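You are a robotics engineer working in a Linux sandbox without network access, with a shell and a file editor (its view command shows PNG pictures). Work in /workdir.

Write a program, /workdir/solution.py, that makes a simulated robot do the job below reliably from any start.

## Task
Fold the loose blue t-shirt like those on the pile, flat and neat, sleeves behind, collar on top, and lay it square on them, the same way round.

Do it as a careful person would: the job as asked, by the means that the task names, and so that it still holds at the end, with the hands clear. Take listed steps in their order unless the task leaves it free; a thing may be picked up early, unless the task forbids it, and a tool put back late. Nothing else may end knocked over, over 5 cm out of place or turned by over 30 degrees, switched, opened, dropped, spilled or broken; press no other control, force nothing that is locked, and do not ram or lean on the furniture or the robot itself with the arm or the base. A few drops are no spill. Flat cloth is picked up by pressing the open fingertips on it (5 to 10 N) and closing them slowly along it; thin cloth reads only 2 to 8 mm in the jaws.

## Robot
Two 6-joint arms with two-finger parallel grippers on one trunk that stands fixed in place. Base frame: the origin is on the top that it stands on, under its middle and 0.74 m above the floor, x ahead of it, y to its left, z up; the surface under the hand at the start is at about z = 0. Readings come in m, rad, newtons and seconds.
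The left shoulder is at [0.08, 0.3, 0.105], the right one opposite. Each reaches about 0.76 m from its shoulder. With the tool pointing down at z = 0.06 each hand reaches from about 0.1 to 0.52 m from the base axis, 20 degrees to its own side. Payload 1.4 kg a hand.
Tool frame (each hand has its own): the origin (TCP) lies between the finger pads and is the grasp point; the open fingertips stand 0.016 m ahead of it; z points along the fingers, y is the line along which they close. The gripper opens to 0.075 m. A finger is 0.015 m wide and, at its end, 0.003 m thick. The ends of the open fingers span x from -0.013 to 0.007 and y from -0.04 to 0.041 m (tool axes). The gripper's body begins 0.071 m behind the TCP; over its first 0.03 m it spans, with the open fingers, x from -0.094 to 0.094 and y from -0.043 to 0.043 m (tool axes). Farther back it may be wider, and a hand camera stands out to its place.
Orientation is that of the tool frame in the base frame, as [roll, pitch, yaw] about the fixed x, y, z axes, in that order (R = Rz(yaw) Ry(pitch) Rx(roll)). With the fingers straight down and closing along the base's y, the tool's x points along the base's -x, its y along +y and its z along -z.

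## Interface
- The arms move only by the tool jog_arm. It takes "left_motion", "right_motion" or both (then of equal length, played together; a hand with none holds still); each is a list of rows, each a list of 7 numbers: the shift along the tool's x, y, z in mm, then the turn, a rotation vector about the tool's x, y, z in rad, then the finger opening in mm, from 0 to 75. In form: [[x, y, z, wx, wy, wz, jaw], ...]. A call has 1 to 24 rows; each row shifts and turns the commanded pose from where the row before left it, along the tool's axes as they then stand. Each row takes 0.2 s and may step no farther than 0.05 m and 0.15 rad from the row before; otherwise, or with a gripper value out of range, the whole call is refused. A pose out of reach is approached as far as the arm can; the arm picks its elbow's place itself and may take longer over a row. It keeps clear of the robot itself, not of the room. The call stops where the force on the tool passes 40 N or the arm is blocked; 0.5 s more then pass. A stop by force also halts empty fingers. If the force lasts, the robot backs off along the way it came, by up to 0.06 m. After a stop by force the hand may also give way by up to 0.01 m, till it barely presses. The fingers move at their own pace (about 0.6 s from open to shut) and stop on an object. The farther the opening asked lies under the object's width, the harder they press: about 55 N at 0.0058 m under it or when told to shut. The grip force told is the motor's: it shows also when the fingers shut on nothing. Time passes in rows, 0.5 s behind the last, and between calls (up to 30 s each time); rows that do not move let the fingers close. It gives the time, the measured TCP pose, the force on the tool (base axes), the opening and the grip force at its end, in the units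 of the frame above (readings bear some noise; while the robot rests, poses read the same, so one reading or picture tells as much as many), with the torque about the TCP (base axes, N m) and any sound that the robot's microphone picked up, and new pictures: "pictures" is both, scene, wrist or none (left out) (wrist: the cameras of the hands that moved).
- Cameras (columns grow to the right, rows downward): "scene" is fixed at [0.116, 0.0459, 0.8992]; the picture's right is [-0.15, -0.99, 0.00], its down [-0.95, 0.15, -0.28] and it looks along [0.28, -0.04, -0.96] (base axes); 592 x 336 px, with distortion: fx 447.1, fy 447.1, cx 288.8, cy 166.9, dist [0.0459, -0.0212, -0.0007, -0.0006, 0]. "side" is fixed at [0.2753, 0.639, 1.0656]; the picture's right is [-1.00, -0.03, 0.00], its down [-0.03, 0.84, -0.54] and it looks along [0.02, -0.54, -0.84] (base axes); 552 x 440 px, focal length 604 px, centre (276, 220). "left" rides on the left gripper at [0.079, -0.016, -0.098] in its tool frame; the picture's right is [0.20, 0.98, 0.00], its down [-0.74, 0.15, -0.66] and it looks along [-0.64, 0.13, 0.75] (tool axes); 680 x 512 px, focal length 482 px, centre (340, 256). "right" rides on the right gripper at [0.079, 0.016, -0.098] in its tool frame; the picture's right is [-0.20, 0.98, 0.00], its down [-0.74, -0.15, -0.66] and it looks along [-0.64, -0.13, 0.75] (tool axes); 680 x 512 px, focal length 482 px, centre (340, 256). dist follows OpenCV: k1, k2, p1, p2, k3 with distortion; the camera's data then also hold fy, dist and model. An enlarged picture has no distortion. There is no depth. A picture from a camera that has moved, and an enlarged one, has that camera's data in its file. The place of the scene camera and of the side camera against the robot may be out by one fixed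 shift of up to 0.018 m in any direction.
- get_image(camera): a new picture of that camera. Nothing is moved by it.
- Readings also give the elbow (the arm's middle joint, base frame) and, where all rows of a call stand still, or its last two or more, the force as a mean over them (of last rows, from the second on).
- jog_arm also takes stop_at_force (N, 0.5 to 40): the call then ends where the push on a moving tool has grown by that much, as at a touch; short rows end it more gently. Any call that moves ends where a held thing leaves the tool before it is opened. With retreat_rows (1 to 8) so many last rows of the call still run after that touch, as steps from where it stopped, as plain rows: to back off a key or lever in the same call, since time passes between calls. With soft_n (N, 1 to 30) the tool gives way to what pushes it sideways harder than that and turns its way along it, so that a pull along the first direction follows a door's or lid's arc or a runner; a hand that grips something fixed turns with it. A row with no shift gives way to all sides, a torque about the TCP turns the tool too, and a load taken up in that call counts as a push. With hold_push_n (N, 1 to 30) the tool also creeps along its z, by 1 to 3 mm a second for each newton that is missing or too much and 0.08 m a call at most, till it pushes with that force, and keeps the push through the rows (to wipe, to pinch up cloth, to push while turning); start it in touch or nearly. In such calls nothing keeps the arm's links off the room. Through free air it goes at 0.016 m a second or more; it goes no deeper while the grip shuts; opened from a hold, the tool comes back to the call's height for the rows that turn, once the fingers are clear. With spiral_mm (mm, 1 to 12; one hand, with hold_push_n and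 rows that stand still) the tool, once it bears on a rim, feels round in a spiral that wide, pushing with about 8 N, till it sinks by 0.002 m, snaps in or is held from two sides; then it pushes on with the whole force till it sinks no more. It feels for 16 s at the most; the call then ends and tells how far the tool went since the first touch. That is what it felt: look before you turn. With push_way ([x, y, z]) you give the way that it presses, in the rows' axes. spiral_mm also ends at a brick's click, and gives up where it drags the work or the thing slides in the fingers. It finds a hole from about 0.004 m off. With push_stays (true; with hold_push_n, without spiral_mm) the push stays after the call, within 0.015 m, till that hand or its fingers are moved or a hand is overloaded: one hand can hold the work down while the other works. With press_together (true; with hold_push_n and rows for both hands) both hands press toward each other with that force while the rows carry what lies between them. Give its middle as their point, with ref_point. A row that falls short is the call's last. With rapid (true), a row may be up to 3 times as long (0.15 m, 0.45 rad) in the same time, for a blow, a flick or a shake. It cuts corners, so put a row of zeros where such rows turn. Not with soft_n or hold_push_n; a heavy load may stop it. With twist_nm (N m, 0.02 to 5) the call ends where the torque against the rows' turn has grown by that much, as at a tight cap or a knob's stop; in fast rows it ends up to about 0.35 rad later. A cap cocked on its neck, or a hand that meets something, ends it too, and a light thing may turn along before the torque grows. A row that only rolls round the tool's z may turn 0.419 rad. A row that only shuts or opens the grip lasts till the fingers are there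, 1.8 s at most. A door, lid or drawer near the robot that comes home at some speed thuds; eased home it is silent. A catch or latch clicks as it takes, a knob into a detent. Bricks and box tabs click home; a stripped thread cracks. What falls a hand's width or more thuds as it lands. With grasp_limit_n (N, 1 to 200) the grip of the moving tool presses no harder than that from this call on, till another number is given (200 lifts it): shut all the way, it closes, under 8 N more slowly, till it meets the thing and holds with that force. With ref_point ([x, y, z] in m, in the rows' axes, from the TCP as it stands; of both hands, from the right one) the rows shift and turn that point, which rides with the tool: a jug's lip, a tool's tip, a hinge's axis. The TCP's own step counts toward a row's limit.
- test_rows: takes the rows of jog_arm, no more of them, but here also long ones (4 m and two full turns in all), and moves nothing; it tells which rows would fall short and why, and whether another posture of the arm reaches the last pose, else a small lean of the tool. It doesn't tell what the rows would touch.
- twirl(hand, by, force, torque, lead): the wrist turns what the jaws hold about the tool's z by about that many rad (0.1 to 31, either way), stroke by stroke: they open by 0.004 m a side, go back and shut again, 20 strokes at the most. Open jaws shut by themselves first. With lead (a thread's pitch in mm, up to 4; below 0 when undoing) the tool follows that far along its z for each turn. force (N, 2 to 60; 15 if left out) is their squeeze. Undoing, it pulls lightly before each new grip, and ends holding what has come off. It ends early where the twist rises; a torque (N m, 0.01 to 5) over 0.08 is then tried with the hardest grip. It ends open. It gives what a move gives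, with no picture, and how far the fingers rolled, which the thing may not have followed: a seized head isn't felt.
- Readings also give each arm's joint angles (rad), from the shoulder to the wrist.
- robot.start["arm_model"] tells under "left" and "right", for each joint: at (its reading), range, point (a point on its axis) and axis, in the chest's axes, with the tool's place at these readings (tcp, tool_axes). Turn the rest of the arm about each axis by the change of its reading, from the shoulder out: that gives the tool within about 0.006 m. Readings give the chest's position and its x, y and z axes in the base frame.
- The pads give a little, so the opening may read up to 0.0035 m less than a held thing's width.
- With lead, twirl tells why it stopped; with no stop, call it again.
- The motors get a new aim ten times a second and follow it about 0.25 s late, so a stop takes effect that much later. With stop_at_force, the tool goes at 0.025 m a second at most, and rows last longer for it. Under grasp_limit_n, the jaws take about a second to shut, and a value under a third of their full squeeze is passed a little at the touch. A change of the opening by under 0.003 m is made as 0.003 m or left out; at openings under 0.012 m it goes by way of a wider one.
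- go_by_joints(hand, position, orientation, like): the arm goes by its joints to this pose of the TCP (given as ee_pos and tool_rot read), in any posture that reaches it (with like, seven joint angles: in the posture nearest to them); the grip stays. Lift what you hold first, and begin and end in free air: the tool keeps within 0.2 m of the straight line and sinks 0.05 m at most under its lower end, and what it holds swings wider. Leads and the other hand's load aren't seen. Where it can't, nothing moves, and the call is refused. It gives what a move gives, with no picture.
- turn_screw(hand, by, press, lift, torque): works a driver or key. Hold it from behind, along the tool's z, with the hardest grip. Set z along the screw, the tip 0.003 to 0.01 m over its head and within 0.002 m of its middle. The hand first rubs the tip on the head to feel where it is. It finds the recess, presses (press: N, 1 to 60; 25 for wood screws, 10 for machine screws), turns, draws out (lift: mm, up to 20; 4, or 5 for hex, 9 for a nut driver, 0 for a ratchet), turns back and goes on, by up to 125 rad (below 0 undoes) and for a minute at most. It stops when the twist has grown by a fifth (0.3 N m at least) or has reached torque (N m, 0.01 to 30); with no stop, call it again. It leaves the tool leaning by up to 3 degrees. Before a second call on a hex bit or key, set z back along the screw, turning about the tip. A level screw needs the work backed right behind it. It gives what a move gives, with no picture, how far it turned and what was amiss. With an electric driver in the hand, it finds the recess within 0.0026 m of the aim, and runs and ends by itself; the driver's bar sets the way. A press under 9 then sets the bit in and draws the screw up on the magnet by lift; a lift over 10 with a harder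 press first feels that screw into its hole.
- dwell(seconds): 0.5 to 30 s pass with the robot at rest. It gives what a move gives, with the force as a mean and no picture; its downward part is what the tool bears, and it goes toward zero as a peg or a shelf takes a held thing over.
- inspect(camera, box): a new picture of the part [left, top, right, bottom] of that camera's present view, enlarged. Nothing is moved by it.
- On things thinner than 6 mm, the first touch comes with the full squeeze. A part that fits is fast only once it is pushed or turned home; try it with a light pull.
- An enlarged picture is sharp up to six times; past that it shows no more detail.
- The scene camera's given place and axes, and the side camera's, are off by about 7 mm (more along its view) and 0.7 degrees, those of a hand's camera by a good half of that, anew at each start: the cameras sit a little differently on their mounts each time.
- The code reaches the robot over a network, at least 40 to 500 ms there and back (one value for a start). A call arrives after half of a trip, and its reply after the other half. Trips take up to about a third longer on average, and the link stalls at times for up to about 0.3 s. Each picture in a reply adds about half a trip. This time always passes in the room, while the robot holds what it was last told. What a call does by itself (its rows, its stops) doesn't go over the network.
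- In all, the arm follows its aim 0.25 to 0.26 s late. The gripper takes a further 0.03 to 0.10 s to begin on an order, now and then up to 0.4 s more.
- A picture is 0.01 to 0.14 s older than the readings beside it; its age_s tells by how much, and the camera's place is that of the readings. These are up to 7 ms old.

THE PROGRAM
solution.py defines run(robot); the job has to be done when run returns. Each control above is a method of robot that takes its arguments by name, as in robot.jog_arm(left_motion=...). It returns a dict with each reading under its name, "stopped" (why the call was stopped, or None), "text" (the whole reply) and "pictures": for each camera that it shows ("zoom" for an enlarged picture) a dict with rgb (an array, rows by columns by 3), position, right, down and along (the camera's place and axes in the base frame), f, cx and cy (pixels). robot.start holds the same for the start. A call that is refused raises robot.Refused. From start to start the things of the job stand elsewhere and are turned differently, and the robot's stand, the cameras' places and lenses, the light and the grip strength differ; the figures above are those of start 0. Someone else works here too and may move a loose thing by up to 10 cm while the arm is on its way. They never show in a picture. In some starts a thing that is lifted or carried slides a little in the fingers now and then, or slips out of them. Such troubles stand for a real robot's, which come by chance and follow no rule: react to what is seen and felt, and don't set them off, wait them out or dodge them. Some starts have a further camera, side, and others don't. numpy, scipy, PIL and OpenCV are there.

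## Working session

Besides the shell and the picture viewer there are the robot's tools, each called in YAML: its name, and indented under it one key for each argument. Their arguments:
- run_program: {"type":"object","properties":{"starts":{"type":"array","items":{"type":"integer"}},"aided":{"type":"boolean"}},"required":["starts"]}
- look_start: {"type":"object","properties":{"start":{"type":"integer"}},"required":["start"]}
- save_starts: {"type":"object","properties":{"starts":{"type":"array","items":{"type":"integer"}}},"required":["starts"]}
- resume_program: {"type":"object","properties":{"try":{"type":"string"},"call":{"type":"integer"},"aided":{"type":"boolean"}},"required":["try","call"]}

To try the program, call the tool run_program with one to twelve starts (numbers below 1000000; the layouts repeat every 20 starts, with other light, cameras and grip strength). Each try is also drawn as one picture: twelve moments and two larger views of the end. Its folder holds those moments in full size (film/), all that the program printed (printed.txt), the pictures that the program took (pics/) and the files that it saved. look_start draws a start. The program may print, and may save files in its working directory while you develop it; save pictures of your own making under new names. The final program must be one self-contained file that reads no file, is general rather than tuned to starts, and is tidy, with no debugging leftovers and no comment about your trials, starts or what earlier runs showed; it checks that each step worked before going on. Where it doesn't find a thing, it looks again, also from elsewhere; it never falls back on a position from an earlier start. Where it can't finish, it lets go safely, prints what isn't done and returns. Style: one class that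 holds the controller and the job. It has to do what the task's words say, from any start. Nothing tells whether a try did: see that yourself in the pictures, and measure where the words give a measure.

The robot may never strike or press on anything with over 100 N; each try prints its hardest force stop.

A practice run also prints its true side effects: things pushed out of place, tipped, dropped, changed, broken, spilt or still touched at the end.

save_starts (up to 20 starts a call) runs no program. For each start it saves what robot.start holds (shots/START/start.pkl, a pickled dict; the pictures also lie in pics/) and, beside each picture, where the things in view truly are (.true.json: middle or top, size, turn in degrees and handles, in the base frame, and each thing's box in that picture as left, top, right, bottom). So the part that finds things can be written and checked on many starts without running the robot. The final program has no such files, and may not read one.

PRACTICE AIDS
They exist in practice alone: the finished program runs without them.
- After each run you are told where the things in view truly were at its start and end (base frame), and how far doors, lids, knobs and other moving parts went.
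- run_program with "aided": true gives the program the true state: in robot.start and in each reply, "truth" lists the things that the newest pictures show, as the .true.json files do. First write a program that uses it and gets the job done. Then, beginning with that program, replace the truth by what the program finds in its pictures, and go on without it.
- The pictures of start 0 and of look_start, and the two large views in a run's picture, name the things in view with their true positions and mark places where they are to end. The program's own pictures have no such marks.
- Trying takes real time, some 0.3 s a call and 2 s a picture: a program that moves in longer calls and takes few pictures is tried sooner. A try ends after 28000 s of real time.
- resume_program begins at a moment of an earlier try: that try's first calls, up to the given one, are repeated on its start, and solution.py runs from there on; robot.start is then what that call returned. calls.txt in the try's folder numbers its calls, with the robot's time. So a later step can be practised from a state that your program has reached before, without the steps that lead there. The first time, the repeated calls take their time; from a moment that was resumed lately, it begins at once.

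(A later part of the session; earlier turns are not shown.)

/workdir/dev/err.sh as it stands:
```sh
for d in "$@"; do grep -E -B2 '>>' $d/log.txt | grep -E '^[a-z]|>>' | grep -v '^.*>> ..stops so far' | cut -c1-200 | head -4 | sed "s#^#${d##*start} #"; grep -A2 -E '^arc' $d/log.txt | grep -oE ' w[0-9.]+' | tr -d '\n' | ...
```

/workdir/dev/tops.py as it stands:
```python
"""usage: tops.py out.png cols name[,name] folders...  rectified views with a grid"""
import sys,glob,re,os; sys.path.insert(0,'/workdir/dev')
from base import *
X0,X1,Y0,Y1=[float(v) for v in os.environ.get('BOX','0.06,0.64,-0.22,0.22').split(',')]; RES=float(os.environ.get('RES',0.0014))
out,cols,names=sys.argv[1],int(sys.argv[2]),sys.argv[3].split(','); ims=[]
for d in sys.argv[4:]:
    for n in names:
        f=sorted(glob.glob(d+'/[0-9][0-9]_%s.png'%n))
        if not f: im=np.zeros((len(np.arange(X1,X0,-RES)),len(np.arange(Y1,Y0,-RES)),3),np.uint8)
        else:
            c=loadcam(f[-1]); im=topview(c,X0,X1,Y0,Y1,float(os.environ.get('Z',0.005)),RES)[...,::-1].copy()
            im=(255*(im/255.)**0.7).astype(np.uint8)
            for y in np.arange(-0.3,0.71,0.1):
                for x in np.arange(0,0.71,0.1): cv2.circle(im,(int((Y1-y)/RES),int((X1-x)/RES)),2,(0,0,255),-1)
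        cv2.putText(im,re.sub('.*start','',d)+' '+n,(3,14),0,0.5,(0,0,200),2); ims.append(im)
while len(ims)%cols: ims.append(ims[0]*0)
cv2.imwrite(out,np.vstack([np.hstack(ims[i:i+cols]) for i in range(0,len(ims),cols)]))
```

```bash
cd /workdir; sh dev/err.sh runs/013_start{0..11}; for n in {0..11}; do grep -E '^(W|calib)' runs/013_start$n/log.txt | sed "s/^/$n /"; done; python3 dev/tops.py tmp/m.png 6 sides runs/013_start{0..11}; BOX=0.25,0.66,-0.22,0.22 python3 dev/tops.py tmp/m2.png 6 half runs/013_start{0..11}
```

```text
0 off rt205 t47.6 
0     >> ["right hand out of reach, approached as far as the arm can: row 1 (row 1: the arm can't take that pose from this posture; short by 0.0 m and 0.14 rad)"]
0     >> ["right hand out of reach, approached as far as the arm can: row 3 (row 3: the arm would meet the robot's body; short by 0.009 m and 0.0 rad)", 'stops so far: 1, the hardest at 40 N']
0 jaws w2.1 w1.8 w2.4 w0.0
1 jaws w2.0 w2.0 w5.9 w3.6
2 jaws w2.5 w2.8 w2.5 w0.0
3 jaws w2.4 w2.4 w3.4 w3.6
4 jaws w2.7 w2.3 w2.0 w1.4
5 jaws w2.3 w2.3 w1.6 w1.2
6 jaws w2.6 w2.9 w0.0
7 jaws w2.2 w1.4 w2.2
8 jaws w2.1 w1.8 w0.0
9 jaws w2.2 w1.8 w1.8
10 jaws w2.1 w2.1 w1.6
11 jaws w2.1 w1.6 w0.0
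0 calib [ 0.141  0.022 -0.021  0.988] [ 0.141  0.018 -0.029] 0.9553903345724907
0 W [(113, -99), (111, -97), (103, -96), (98, -96), (93, -100)] u -0 448
0 W [(98, -100), (90, -106), (84, -109)] u 178 447
1 calib [ 0.149 -0.02   0.045  0.965] [ 0.146 -0.023  0.055] 0.9657794676806084
1 W [(116, -114), (107, -107), (102, -99), (99, -93), (99, -92)] u -7 447
1 W [(101, -102), (101, -104), (99, -106)] u 242 477
2 calib [ 0.153  0.022 -0.013  0.995] [ 0.14   0.009 -0.018] 1.0
2 W [(84, -98), (82, -95), (82, -94), (80, -91), (79, -92)] u -0 447
2 W [(98, -79), (87, -87), (81, -92)] u 217 457
3 calib [0.136 0.003 0.014 0.982] [ 0.137 -0.003  0.019] 1.0
3 W [(115, -96), (106, -95), (97, -95), (91, -93), (84, -96)] u -1 446
3 W [(92, -107), (93, -106), (87, -106)] u 226 468
4 calib [ 0.141 -0.012  0.029  0.965] [ 0.145 -0.013  0.035] 0.9772727272727273
4 W [(82, -96), (82, -93), (79, -88), (78, -89), (79, -90)] u -2 448
4 W [(88, -85), (91, -84), (95, -87)] u 227 447
5 calib [0.156 0.006 0.014 0.991] [0.149 0.004 0.014] 1.0
5 W [(98, -89), (96, -89), (95, -87), (98, -87), (100, -88)] u -1 448
5 W [(94, -97), (96, -97), (96, -92)] u 227 455
6 calib [ 0.154 -0.009 -0.013  0.989] [ 0.14   0.    -0.014] 0.9925650557620818
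6 W [(52, -110), (57, -104), (59, -95), (64, -89), (67, -85)] u -4 447
6 W [(75, -78), (76, -79), (73, -81)] u -2 455
7 calib [ 0.162 -0.019  0.092  0.972] [ 0.147 -0.024  0.091] 0.9053030303030303
7 W [(115, -131), (107, -117), (100, -104), (97, -98), (94, -94)] u -4 448
7 W [(104, -102), (110, -110), (79, -112)] u 232 461
8 calib [ 0.151  0.007 -0.001  0.999] [ 0.152 -0.002  0.009] 1.0
8 W [(84, -97), (83, -94), (83, -88), (81, -86), (78, -83)] u -3 448
8 W [(84, -87), (78, -90), (73, -91)] u -1 456
9 calib [ 0.126 -0.015 -0.003  0.991] [ 0.142 -0.01   0.01 ] 0.9814814814814815
9 W [(83, -109), (83, -104), (85, -96), (87, -94), (88, -94)] u -0 448
9 W [(89, -91), (85, -97), (84, -102)] u 230 458
10 calib [0.158 0.007 0.014 0.969] [ 0.154 -0.001  0.004] 1.0
10 W [(93, -96), (90, -92), (85, -87), (82, -84), (78, -85)] u -1 447
10 W [(78, -96), (71, -102), (57, -109)] u 212 460
11 calib [ 0.139  0.014 -0.005  0.967] [0.151 0.006 0.   ] 0.9962121212121212
11 W [(86, -96), (85, -94), (84, -92), (87, -90), (89, -91)] u 1 445
11 W [(83, -95), (80, -101), (76, -106)] u 4 456
```

View /workdir/tmp/m.png

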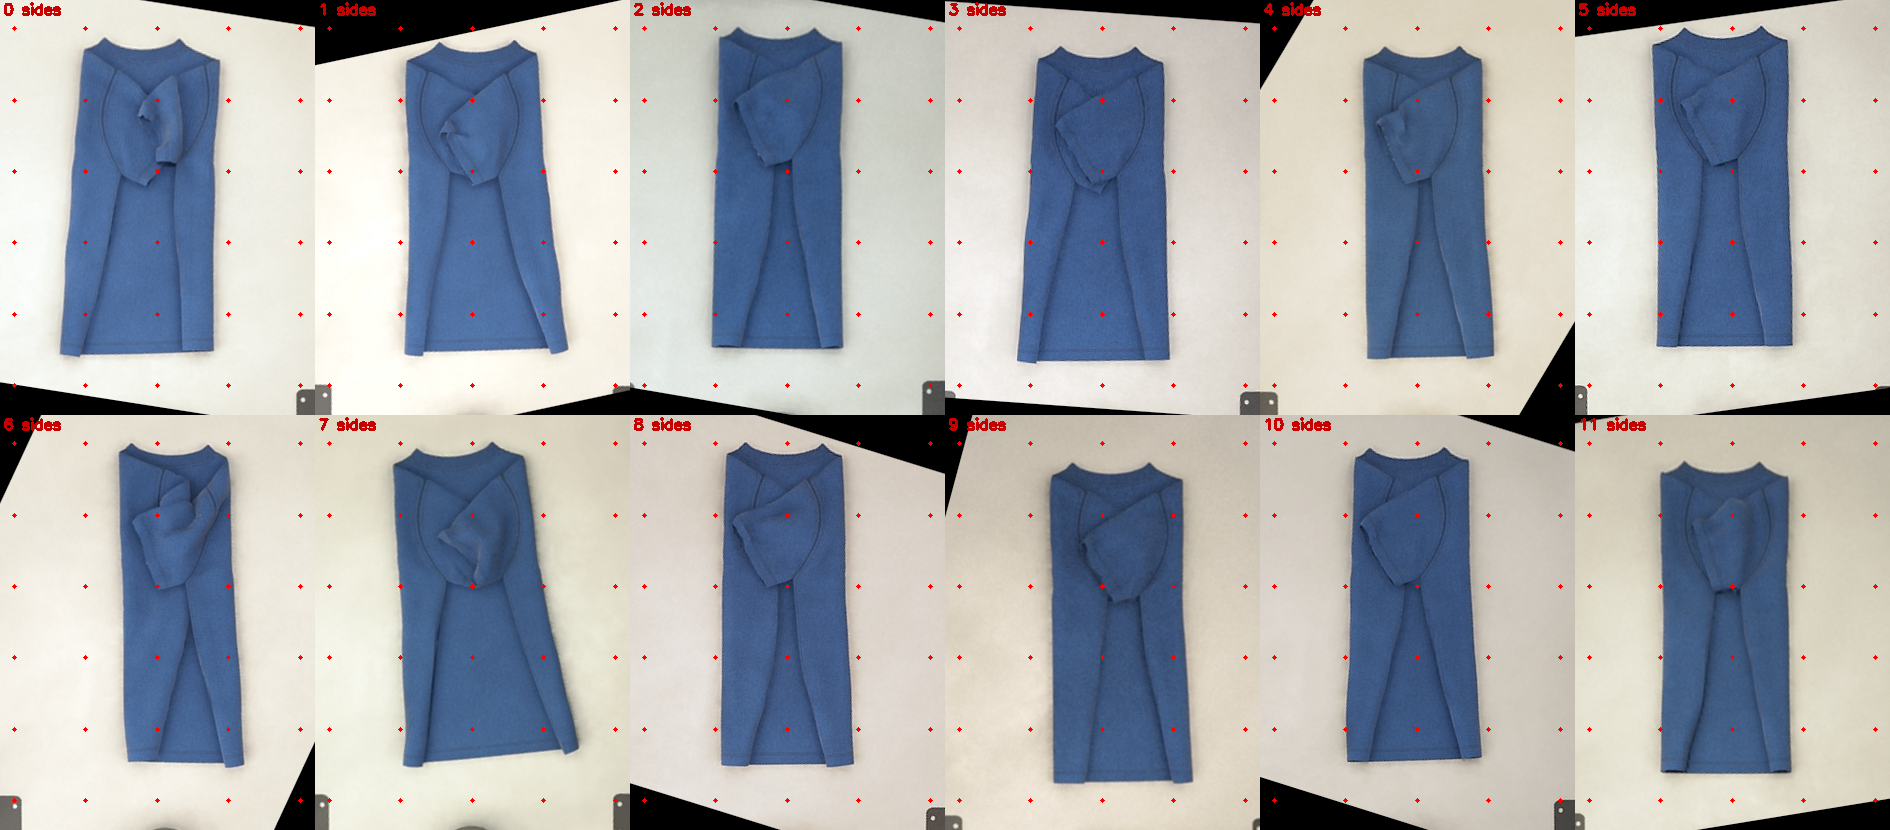

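View /workdir/tmp/m2.png

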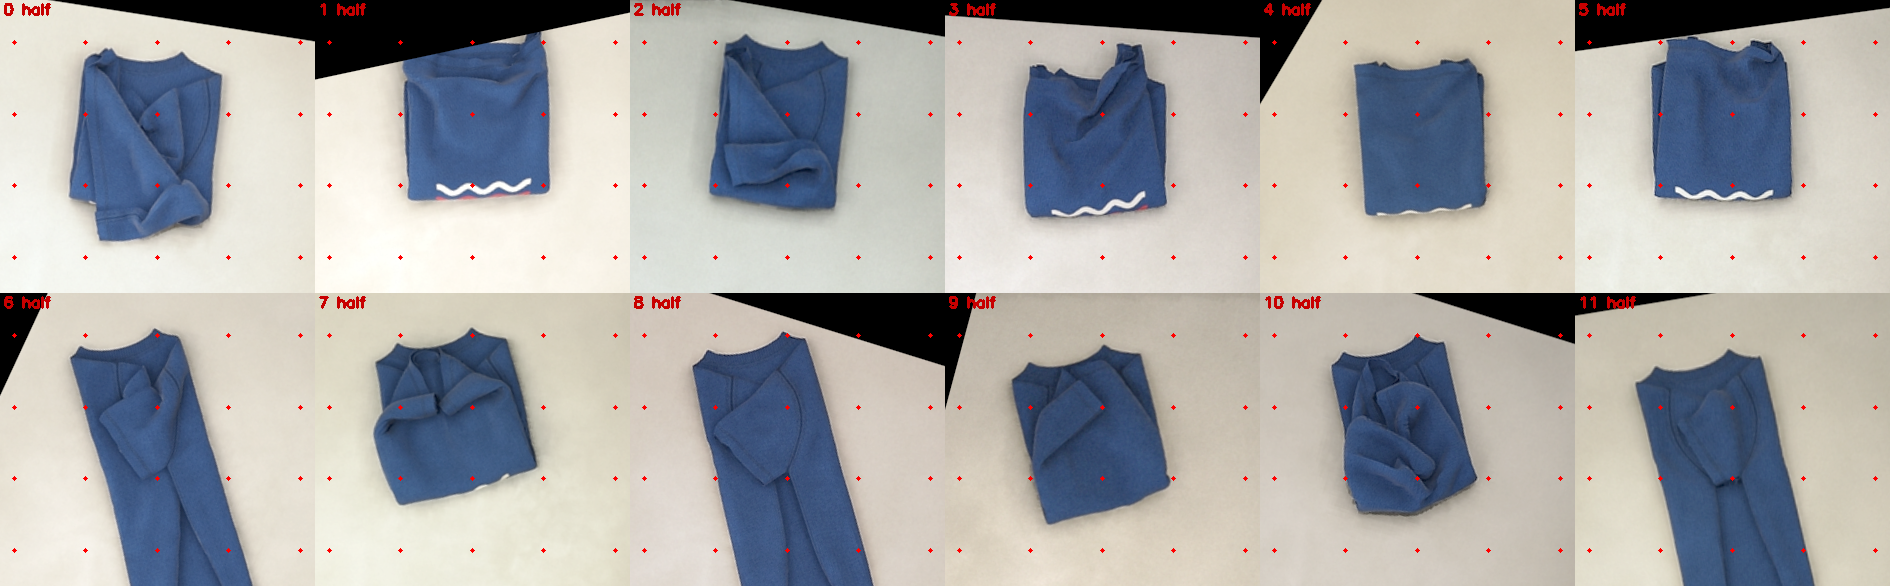

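```bash
cd /workdir; for n in 0 1 2 3 4 5; do echo == $n; sed -n '/^W/,/^half/p' runs/013_start$n/log.txt | grep -v -E '>>|^W|^half' | cut -c1-125 | awk '/^park/{exit} {print}' | sed 's/the force on the tool.*//' | if [ $n -ge 2 ]; then grep -A2 -E '^press|stopped'; else cat; fi; done; python3 - <<'E'
import cv2,numpy as np,glob
rows=[]
for n in (0,2,4,5):
    r=[]
    for f in sorted(glob.glob('runs/013_start%d/0[2-7]_*.png'%n)):
        i=cv2.imread(f)[60:400,130:550]; i=(255*(i/255.)**0.7).astype(np.uint8)
        i=cv2.resize(i,(315,255),interpolation=cv2.INTER_AREA); cv2.putText(i,'%d %s'%(n,f.split('/')[-1][3:-4]),(3,14),0,0.5,(0,0,255),2); r.append(i)
    rows.append(np.hstack(r[:6]))
cv2.imwrite('tmp/m.png',np.vstack(rows))
E
```

```text
== 0
over rt226 t57.2 
    l p[152.1 107.6  68.1] err[-0.9  2.2 -1.4] rot[-0.1  0.1 -0.1] F[1.1, -1.6, 2.1] w41.1 g0
    r p[117.6 -65.2  57.6] err[-30.7  -9.9 -11.9] rot[0.7 0.6 1.1] F[2.7, 3.2, 1.8] w40.8 g0
press rt232 t58.7 stopped in row 3 (right hand): 
    l p[150.  111.9  34. ] err[-3.   6.5 14.5] rot[ 1.6  0.8 -0.5] F[-0.3, 0.7, -2.9] w41.1 g0
    r p[116.8 -67.1  34.9] err[-31.5 -11.8  15.4] rot[-0.3  0.9  1.5] F[-0.6, -0.3, 2.5] w40.8 g0 
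close rt254 t62.0 
    l p[168.  112.4  31.1] err[-5.8  7.6  0. ] rot[ 2.1  1.9 -0.5] F[-4.0, 2.1, -0.2] w2.4 g9
    r p[141.1 -71.9  29.1] err[-28.  -16.   -2.9] rot[-3.4  7.4  1.4] F[-9.3, -5.6, 11.1] w0.0 g40 
arc rt288 t67.7 
    l p[563.3  88.6  58.2] err[-2.1 -4.7 14.6] rot[-1.  -0.2 -0.6] F[-0.9, 0.0, 2.3] w2.4 g9
    r p[558.8 -67.3  47. ] err[-1.9  0.1  3.4] rot[-0.  -0.2  0.4] F[-0.8, 1.2, 2.2] w0.0 g40 
off rt308 t71.1 
    l p[588.9  89.6 123.3] err[ 3.5 -3.1 19.7] rot[-1.1 -1.6 -0.6] F[-8.6, 1.8, -3.6] w29.4 g0
    r p[579.  -65.8 111.8] err[-1.7  2.2  8.2] rot[ 0.4 -1.4  0.5] F[-11.5, -4.1, -5.0] w30.0 g0 
== 1
over rt185 t48.6 
    l p[150.1  60.   70.3] err[3.1 1.2 0.8] rot[ 0.6 -0.8  0.4] F[1.2, -4.2, 1.2] w41.3 g0
    r p[ 155.8 -100.8   71.2] err[-0.1  0.9  1.7] rot[ 0.5 -0.1  0.7] F[1.4, 2.9, 2.6] w41.3 g0
press rt195 t50.0 
    l p[146.2  67.6  27.5] err[-0.8  8.8  8. ] rot[ 2.3 -0.2  0. ] F[-2.0, 4.2, 22.3] w41.3 g0
    r p[ 149.8 -110.6   22.4] err[-6.1 -8.9  2.9] rot[-2.2  1.2  0.8] F[0.0, -4.8, 17.4] w41.3 g0
close rt220 t52.6 
    l p[163.1  57.   29.4] err[-4.7 -2.9  4.8] rot[-0.6  1.  -0.7] F[-4.8, 4.4, 8.0] w6.3 g8
    r p[172.2 -97.6  23.5] err[-4.5  3.   4. ] rot[0.7 0.9 0.7] F[-5.0, -3.4, 6.3] w5.9 g8
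arc rt263 t57.6 
    l p[556.2  81.2  45.7] err[-2.8 -0.4  2.1] rot[ 0.2  0.4 -0.5] F[0.4, -1.4, 2.2] w5.9 g7
    r p[561.9 -78.7  46.2] err[-6.   0.2  2.6] rot[0.1 0.9 0.1] F[-0.3, -0.3, 2.3] w3.6 g57
off rt281 t60.1 
    l p[584.   78.9 115.4] err[ 5.1 -3.8 11.8] rot[-1.  -2.6 -0.4] F[-10.2, 3.5, -2.8] w30.0 g0
    r p[596.5 -73.8 119.1] err[ 8.7  4.  15.5] rot[ 1.6 -3.6  0.4] F[-6.0, -0.8, -1.1] w29.7 g0
== 2
press rt194 t50.7 
    l p[138.6  86.8  17.8] err[-5.6  4.1 -1.7] rot[ 1.   1.3 -1. ] F[1.1, 2.5, 10.6] w41.4 g0
    r p[137.3 -87.8  20.9] err[-4.1 -9.7  1.4] rot[-2.4  0.8  0.8] F[-0.4, -4.4, 17.0] w43.7 g0
== 3
press rt212 t53.9 stopped in row 4 (left hand): 
    l p[139.1  93.5  28. ] err[0.3 1.4 8.4] rot[ 0.4 -0.7 -0.5] F[-0.3, 1.6, 3.1] w41.3 g0
    r p[138.6 -86.7  25. ] err[-3.4 -8.9  5.4] rot[-2.3  0.7  0.8] F[-0.3, -1.0, 3.9] w41.4 g0 
== 4
press rt229 t54.6 
    l p[144.4  56.1  18.9] err[-2.9 -0.1 -0.5] rot[ 0.2  0.5 -1.3] F[-1.1, 1.0, 9.1] w41.0 g0
    r p[ 145.9 -103.9   21.4] err[-6.7 -8.3  2. ] rot[-2.7  1.2  1.6] F[-1.9, -4.7, 19.7] w41.4 g0
close rt244 t56.3 stopped in row 6 (right hand): 
    l p[159.7  50.   21.4] err[-8.4 -6.9  5.4] rot[-2.  -0.5 -0.7] F[0.4, 0.7, 2.8] w3.4 g5
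    r p[150.8 -96.3  21.8] err[-22.6  -1.4   3.3] rot[-0.5  3.8  1.6] F[1.2, -0.1, -0.1] w5.4 g0 
== 5
press rt261 t58.6 stopped in row 4 (right hand): 
    l p[147.8  97.2  26.9] err[-5.6  7.7  7.4] rot[ 2.1  1.1 -0.8] F[0.2, 0.8, 2.8] w41.3 g0
    r p[150.9 -80.5  25. ] err[-4.7 -9.2  5.5] rot[-2.1  1.   0.7] F[0.5, -1.5, 2.1] w41.3 g0 
```

View /workdir/tmp/m.png

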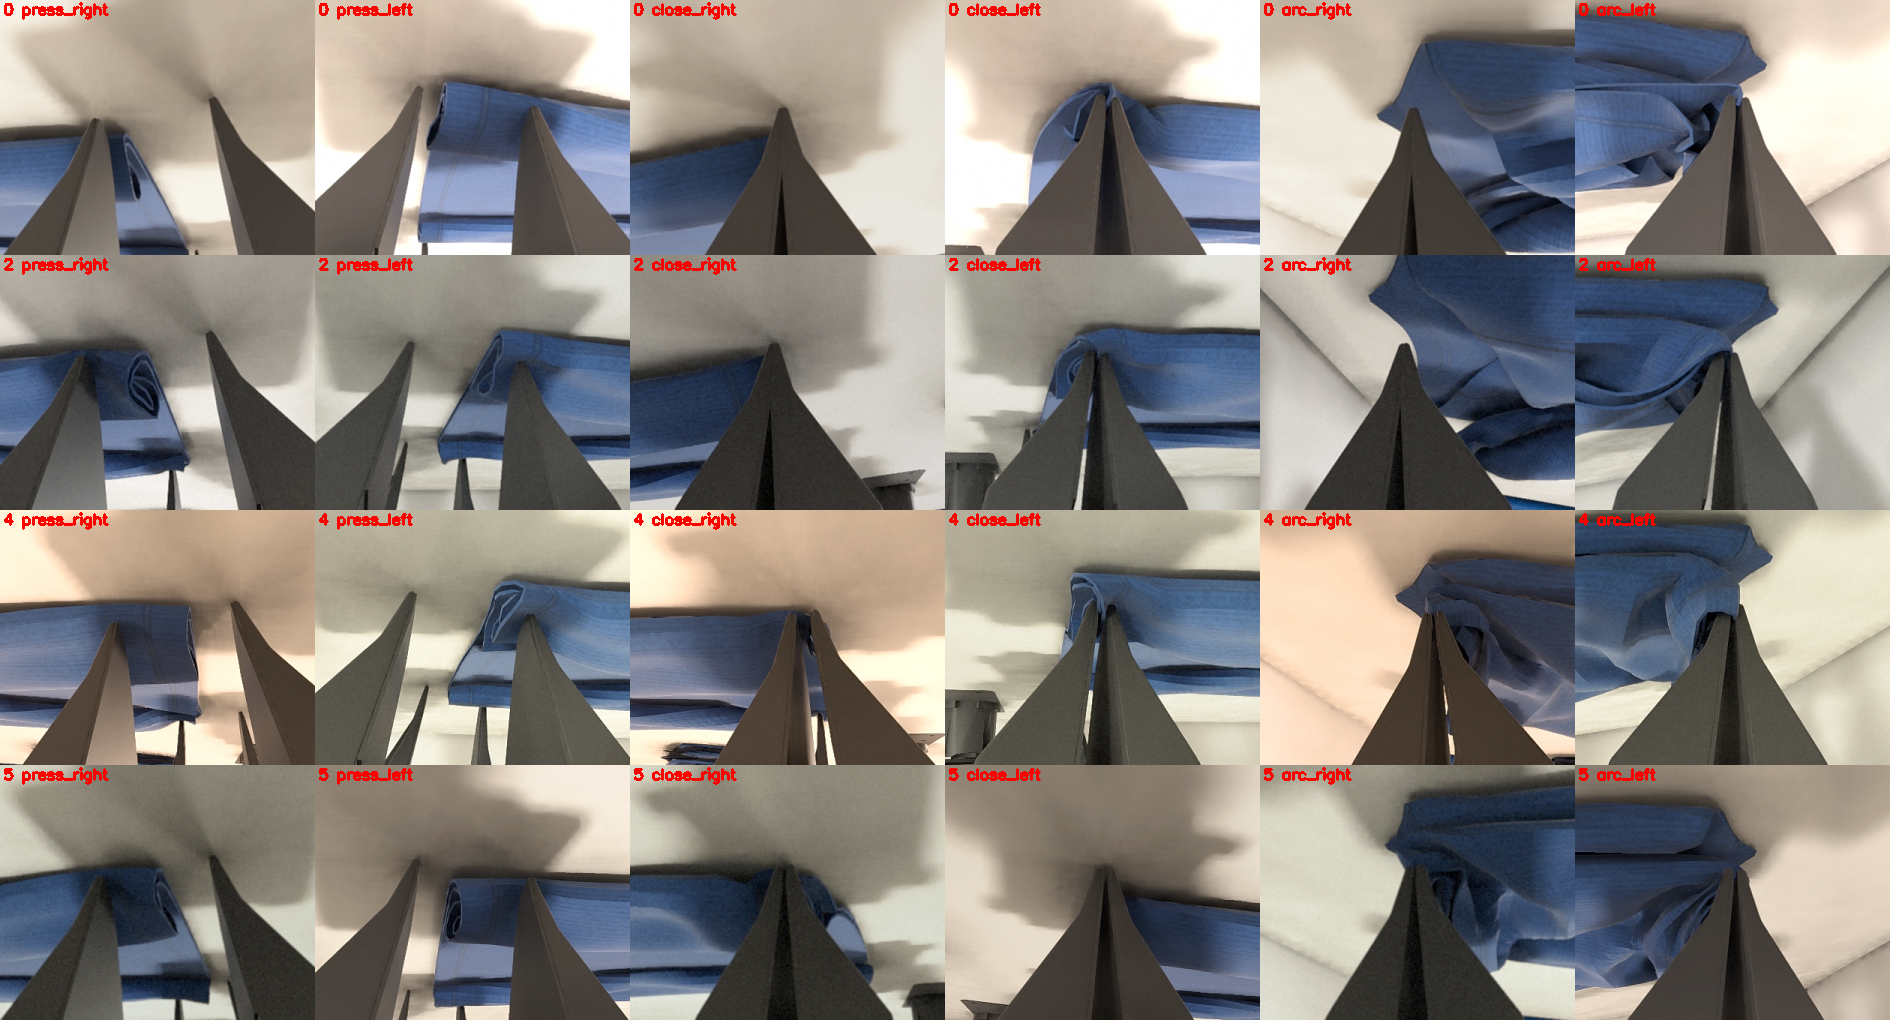

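```bash
cd /workdir; ls; ls dev; cat dev/core.py
```

```text
dev
pics
runs
shots
solution.py
start0
tmp
base.py
caps.npz
caps.py
cloth.py
core.py
e1.py
e10.py
e11.py
e2.py
e3.py
e4.py
e5.py
e6.py
e7.py
e8.py
e9.py
err.sh
fake.py
fk.sh
lab.py
mont.py
mot.py
plan.py
tops.py
import numpy as np
import cv2
from scipy.optimize import least_squares, lsq_linear
from scipy.spatial import cKDTree
from scipy.spatial.transform import Rotation

HANDS = ('left', 'right')
SIDE = {'left': 1, 'right': -1}
UP = np.array([0.0, 0.0, 1.0])
DOWN = np.diag([-1.0, 1.0, -1.0])
JOINTS = [0, 1, 3, 4, 5, 6]
STIFFNESS = np.array([80.0, 80.0, 80.0, 10.0, 10.0, 10.0])
LAG_RISING = np.array([0.007, 0.013, 0.015, 0.018, 0.018, 0.020])
LAG_FALLING = np.array([0.007, 0.013, 0.023, 0.018, 0.018, 0.020])
TIP = 0.016
HALF_OUTLINE = np.array([(0, 0), (0, 0.1665), (0.263, 0.1675), (0.2505, 0.206), (0.336, 0.260), (0.349, 0.253),
                         (0.393, 0.178), (0.436, 0.074), (0.451, 0.054), (0.441, 0.038), (0.435, 0)])
OUTLINE = np.r_[HALF_OUTLINE, HALF_OUTLINE[-2:0:-1] * [1, -1]]


def turn(vector):
    return cv2.Rodrigues(np.asarray(vector, float))[0]


def turn_vector(matrix):
    return Rotation.from_matrix(matrix).as_rotvec()


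def tool(yaw, lean=0.0, toward=0.0):
    return turn(lean * np.array([np.sin(toward), -np.cos(toward), 0.0])) @ turn(yaw * UP) @ DOWN


def place(frame, u, v, z=0.0):
    x, y, yaw = frame
    return np.array([x, y, 0.0]) + turn(yaw * UP) @ np.array([u, v, z])


def flat_turn(angle):
    return np.array([[np.cos(angle), -np.sin(angle)], [np.sin(angle), np.cos(angle)]])


def into(frame, points):
    return (points - frame[:2]) @ flat_turn(frame[2])


def along(polygon, spacing):
    ends = zip(polygon, np.roll(polygon, -1, 0))
    return np.concatenate([np.linspace(a, b, int(np.linalg.norm(b - a) / spacing) + 1, endpoint=False) for a, b in ends])


def project(camera, points):
    offset = np.asarray(points, float) - camera['position']
    depth = np.maximum(offset @ camera['along'], 1e-6)
    x, y = offset @ camera['right'] / depth, offset @ camera['down'] / depth
    if 'dist' in camera:
        k1, k2, p1, p2, k3 = camera['dist']
        r2 = np.minimum(x * x + y * y, 1.5)
        gain = 1 + r2 * (k1 + r2 * (k2 + r2 * k3))
        x, y = x * gain + 2 * p1 * x * y + p2 * (r2 + 2 * x * x), y * gain + p1 * (r2 + 2 * y * y) + 2 * p2 * x * y
    return np.stack([camera['cx'] + camera['f'] * x, camera['cy'] + camera.get('fy', camera['f']) * y], -1)


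def top_view(camera, low, high, z, cell):
    """The picture laid on the plane at height z: rows along x, columns along y, black where unseen."""
    x, y = np.meshgrid(np.arange(low[0], high[0], cell), np.arange(low[1], high[1], cell), indexing='ij')
    pixel = np.clip(project(camera, np.stack([x, y, np.full_like(x, z)], -1)) - 0.5, -9, 1e4).astype(np.float32)
    return cv2.remap(camera['rgb'], pixel[..., 0], pixel[..., 1], cv2.INTER_LINEAR)


def blueness(rgb):
    rgb = cv2.GaussianBlur(rgb.astype(np.float32), (0, 0), 0.8)
    return (rgb[..., 2] - rgb[..., 0]) / (rgb.sum(-1) + 30)


class Core:
    def __init__(self, robot):
        self.robot = robot
        self.last = robot.start
        self.model = {}
        self.aim, self.want, self.q, self.lag, self.jaw = {}, {}, {}, {}, {}
        chest = np.array(robot.start['chest position'])
        for hand in HANDS:
            m = robot.start['arm_model'][hand]
            axes = np.array(m['axis'])[JOINTS]
            self.model[hand] = dict(
                at=np.array(m['at'])[JOINTS], range=np.array(m['range'])[JOINTS],
                point=np.array(m['point'])[JOINTS] + chest,
                axis=axes / np.linalg.norm(axes, axis=1)[:, None],
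                tcp=np.array(m['tcp']) + chest,
                tool=Rotation.from_matrix(np.array(m['tool_axes']).T).as_matrix())
            self.jaw[hand] = min(75.0, 1000 * self.last[hand + '_gripper_width'])
            self.adopt(hand)

    def forward(self, hand, q):
        m = self.model[hand]
        R, t = np.eye(3), np.zeros(3)
        points, axes = np.empty((6, 3)), np.empty((6, 3))
        for i in range(6):
            points[i], axes[i] = R @ m['point'][i] + t, R @ m['axis'][i]
            step = turn(axes[i] * (q[i] - m['at'][i]))
            R, t = step @ R, step @ (t - points[i]) + points[i]
        p = R @ m['tcp'] + t
        return p, R @ m['tool'], np.r_[np.cross(axes, p - points).T, axes.T]

    def inverse(self, hand, p, R, seed=None, margin=0.05):
        m = self.model[hand]
        q = seed
        if seed is None:
            q = m['at'].copy()
            radial = self.radial(hand, p)
            yaw = np.arctan2(-R[0, 1], R[1, 1])
            q[0] = radial * m['axis'][0, 2]
            q[5] = np.clip(((yaw - radial + np.pi) % (2 * np.pi) - np.pi) * m['axis'][5, 2], -2, 2)
        weight = np.array([1, 1, 1, 0.05, 0.05, 0.05])
        low, high = m['range'][:, 0] + margin, m['range'][:, 1] - margin
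        low[2] = 0.45
        q = np.clip(q, low, high)
        for _ in range(30):
            at, rot, J = self.forward(hand, q)
            error = np.r_[p - at, cv2.Rodrigues(R @ rot.T)[0].ravel()] * weight
            J = J * weight[:, None]
            change = lsq_linear(np.r_[J, 1e-3 * np.eye(6)], np.r_[error, np.zeros(6)], method='bvls',
                                bounds=(np.maximum(low - q, -0.4), np.minimum(high - q, 0.4))).x
            q = q + change
            if np.abs(change).max() < 2e-3:
                break
        return q

    def radial(self, hand, p):
        base = self.model[hand]['point'][0]
        return np.arctan2(p[1] - base[1], p[0] - base[0])

    def measured(self, hand):
        return (np.array(self.last[hand + '_ee_pos']),
                Rotation.from_euler('xyz', self.last[hand + '_tool_rot']).as_matrix())

    def adopt(self, hand):
        self.aim[hand] = self.want[hand] = self.measured(hand)
        self.q[hand] = np.array(self.last[hand + '_joint angles'])[JOINTS]
        self.lag[hand] = np.zeros(6)

    def anchor(self, hand):
        p, R, _ = self.forward(hand, self.q[hand] + self.lag[hand])
        self.last = self.robot.go_by_joints(hand=hand, position=p.tolist(),
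                                            orientation=Rotation.from_matrix(R).as_euler('xyz').tolist())
        self.aim[hand] = (p, R)

    def motor_aim(self, hand, p, R, push):
        q = self.inverse(hand, p, R, self.q[hand])
        self.lag[hand] = np.clip(self.lag[hand] + 4 * (q - self.q[hand]), -LAG_FALLING, LAG_RISING)
        self.q[hand] = q
        at, rot, J = self.forward(hand, q)
        self.want[hand] = (at, rot)
        limits = self.model[hand]['range']
        q = np.clip(q + self.lag[hand] - push * J[2] / STIFFNESS, limits[:, 0] + 0.01, limits[:, 1] - 0.01)
        return self.forward(hand, q)[:2]

    def play(self, paths, **options):
        """paths: hand -> list of (position, rotation, jaw, push)"""
        rows = {hand: [] for hand in paths}
        for k in range(max(map(len, paths.values()))):
            steps = {hand: path[min(k, len(path) - 1)] for hand, path in paths.items()}
            aims = {hand: self.motor_aim(hand, p, R, push) for hand, (p, R, _, push) in steps.items()}
            parts = int(max(max(np.linalg.norm(p - self.aim[hand][0]) / 0.049,
                                np.linalg.norm(turn_vector(self.aim[hand][1].T @ R)) / 0.148)
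                            for hand, (p, R) in aims.items())) + 1
            for hand, (p, R) in aims.items():
                p0, R0 = self.aim[hand]
                spin = turn_vector(R0.T @ R) / parts
                self.jaw[hand] = float(steps[hand][2])
                for i in range(parts):
                    shift = (R0 @ turn(spin * i)).T @ (p - p0) * 1000 / parts
                    rows[hand].append([*map(float, shift), *map(float, spin), self.jaw[hand]])
                self.aim[hand] = (p, R)
        for i in range(0, len(rows[hand]), 24):
            self.last = self.robot.jog_arm(**{hand + '_motion': rows[hand][i:i + 24] for hand in rows}, **options)
            if self.last['stopped'] or 'out of reach' in self.last['text']:
                for hand in paths:
                    self.adopt(hand)
                return False
        return True

    def line(self, hand, *stops, step=0.03, start=None):
        """stops: (p, R, jaw, push)"""
        p0, R0, jaw0, push0 = start or (*self.want[hand], self.jaw[hand], 0.0)
        path = []
        for p, R, jaw, push in stops:
            spin = turn_vector(R0.T @ R)
            n = int(max(np.linalg.norm(p - p0) / step, np.linalg.norm(spin) / 0.11)) + 1
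            path += [(p0 + (p - p0) * t, R0 @ turn(spin * t), jaw0 + (jaw - jaw0) * t, push0 + (push - push0) * t)
                     for t in np.arange(1, n + 1) / n]
            p0, R0, jaw0, push0 = p, R, jaw, push
        return path

    def swing(self, hand, p, R, jaw):
        q0, q1 = self.q[hand], self.inverse(hand, p, R)
        p0, R0 = self.want[hand]
        p1, R1, _ = self.forward(hand, q1)
        n = int(max(np.linalg.norm(p1 - p0) / 0.036, np.linalg.norm(turn_vector(R0.T @ R1)) / 0.115)) + 1
        path = []
        for t in np.arange(1, n + 1) / n:
            at, rot, _ = self.forward(hand, q0 + (q1 - q0) * t)
            at[2] = max(at[2], p0[2] + (p1[2] - p0[2]) * t)
            path.append((at, rot, jaw, 0.0))
        return path

    @staticmethod
    def touch_height(R, jaw):
        """TCP height at which the lowest fingertip corner meets the table."""
        return -TIP * R[2, 2] + abs(R[2, 1]) * (jaw / 2000 + 0.002) + abs(R[2, 0]) * 0.005
```

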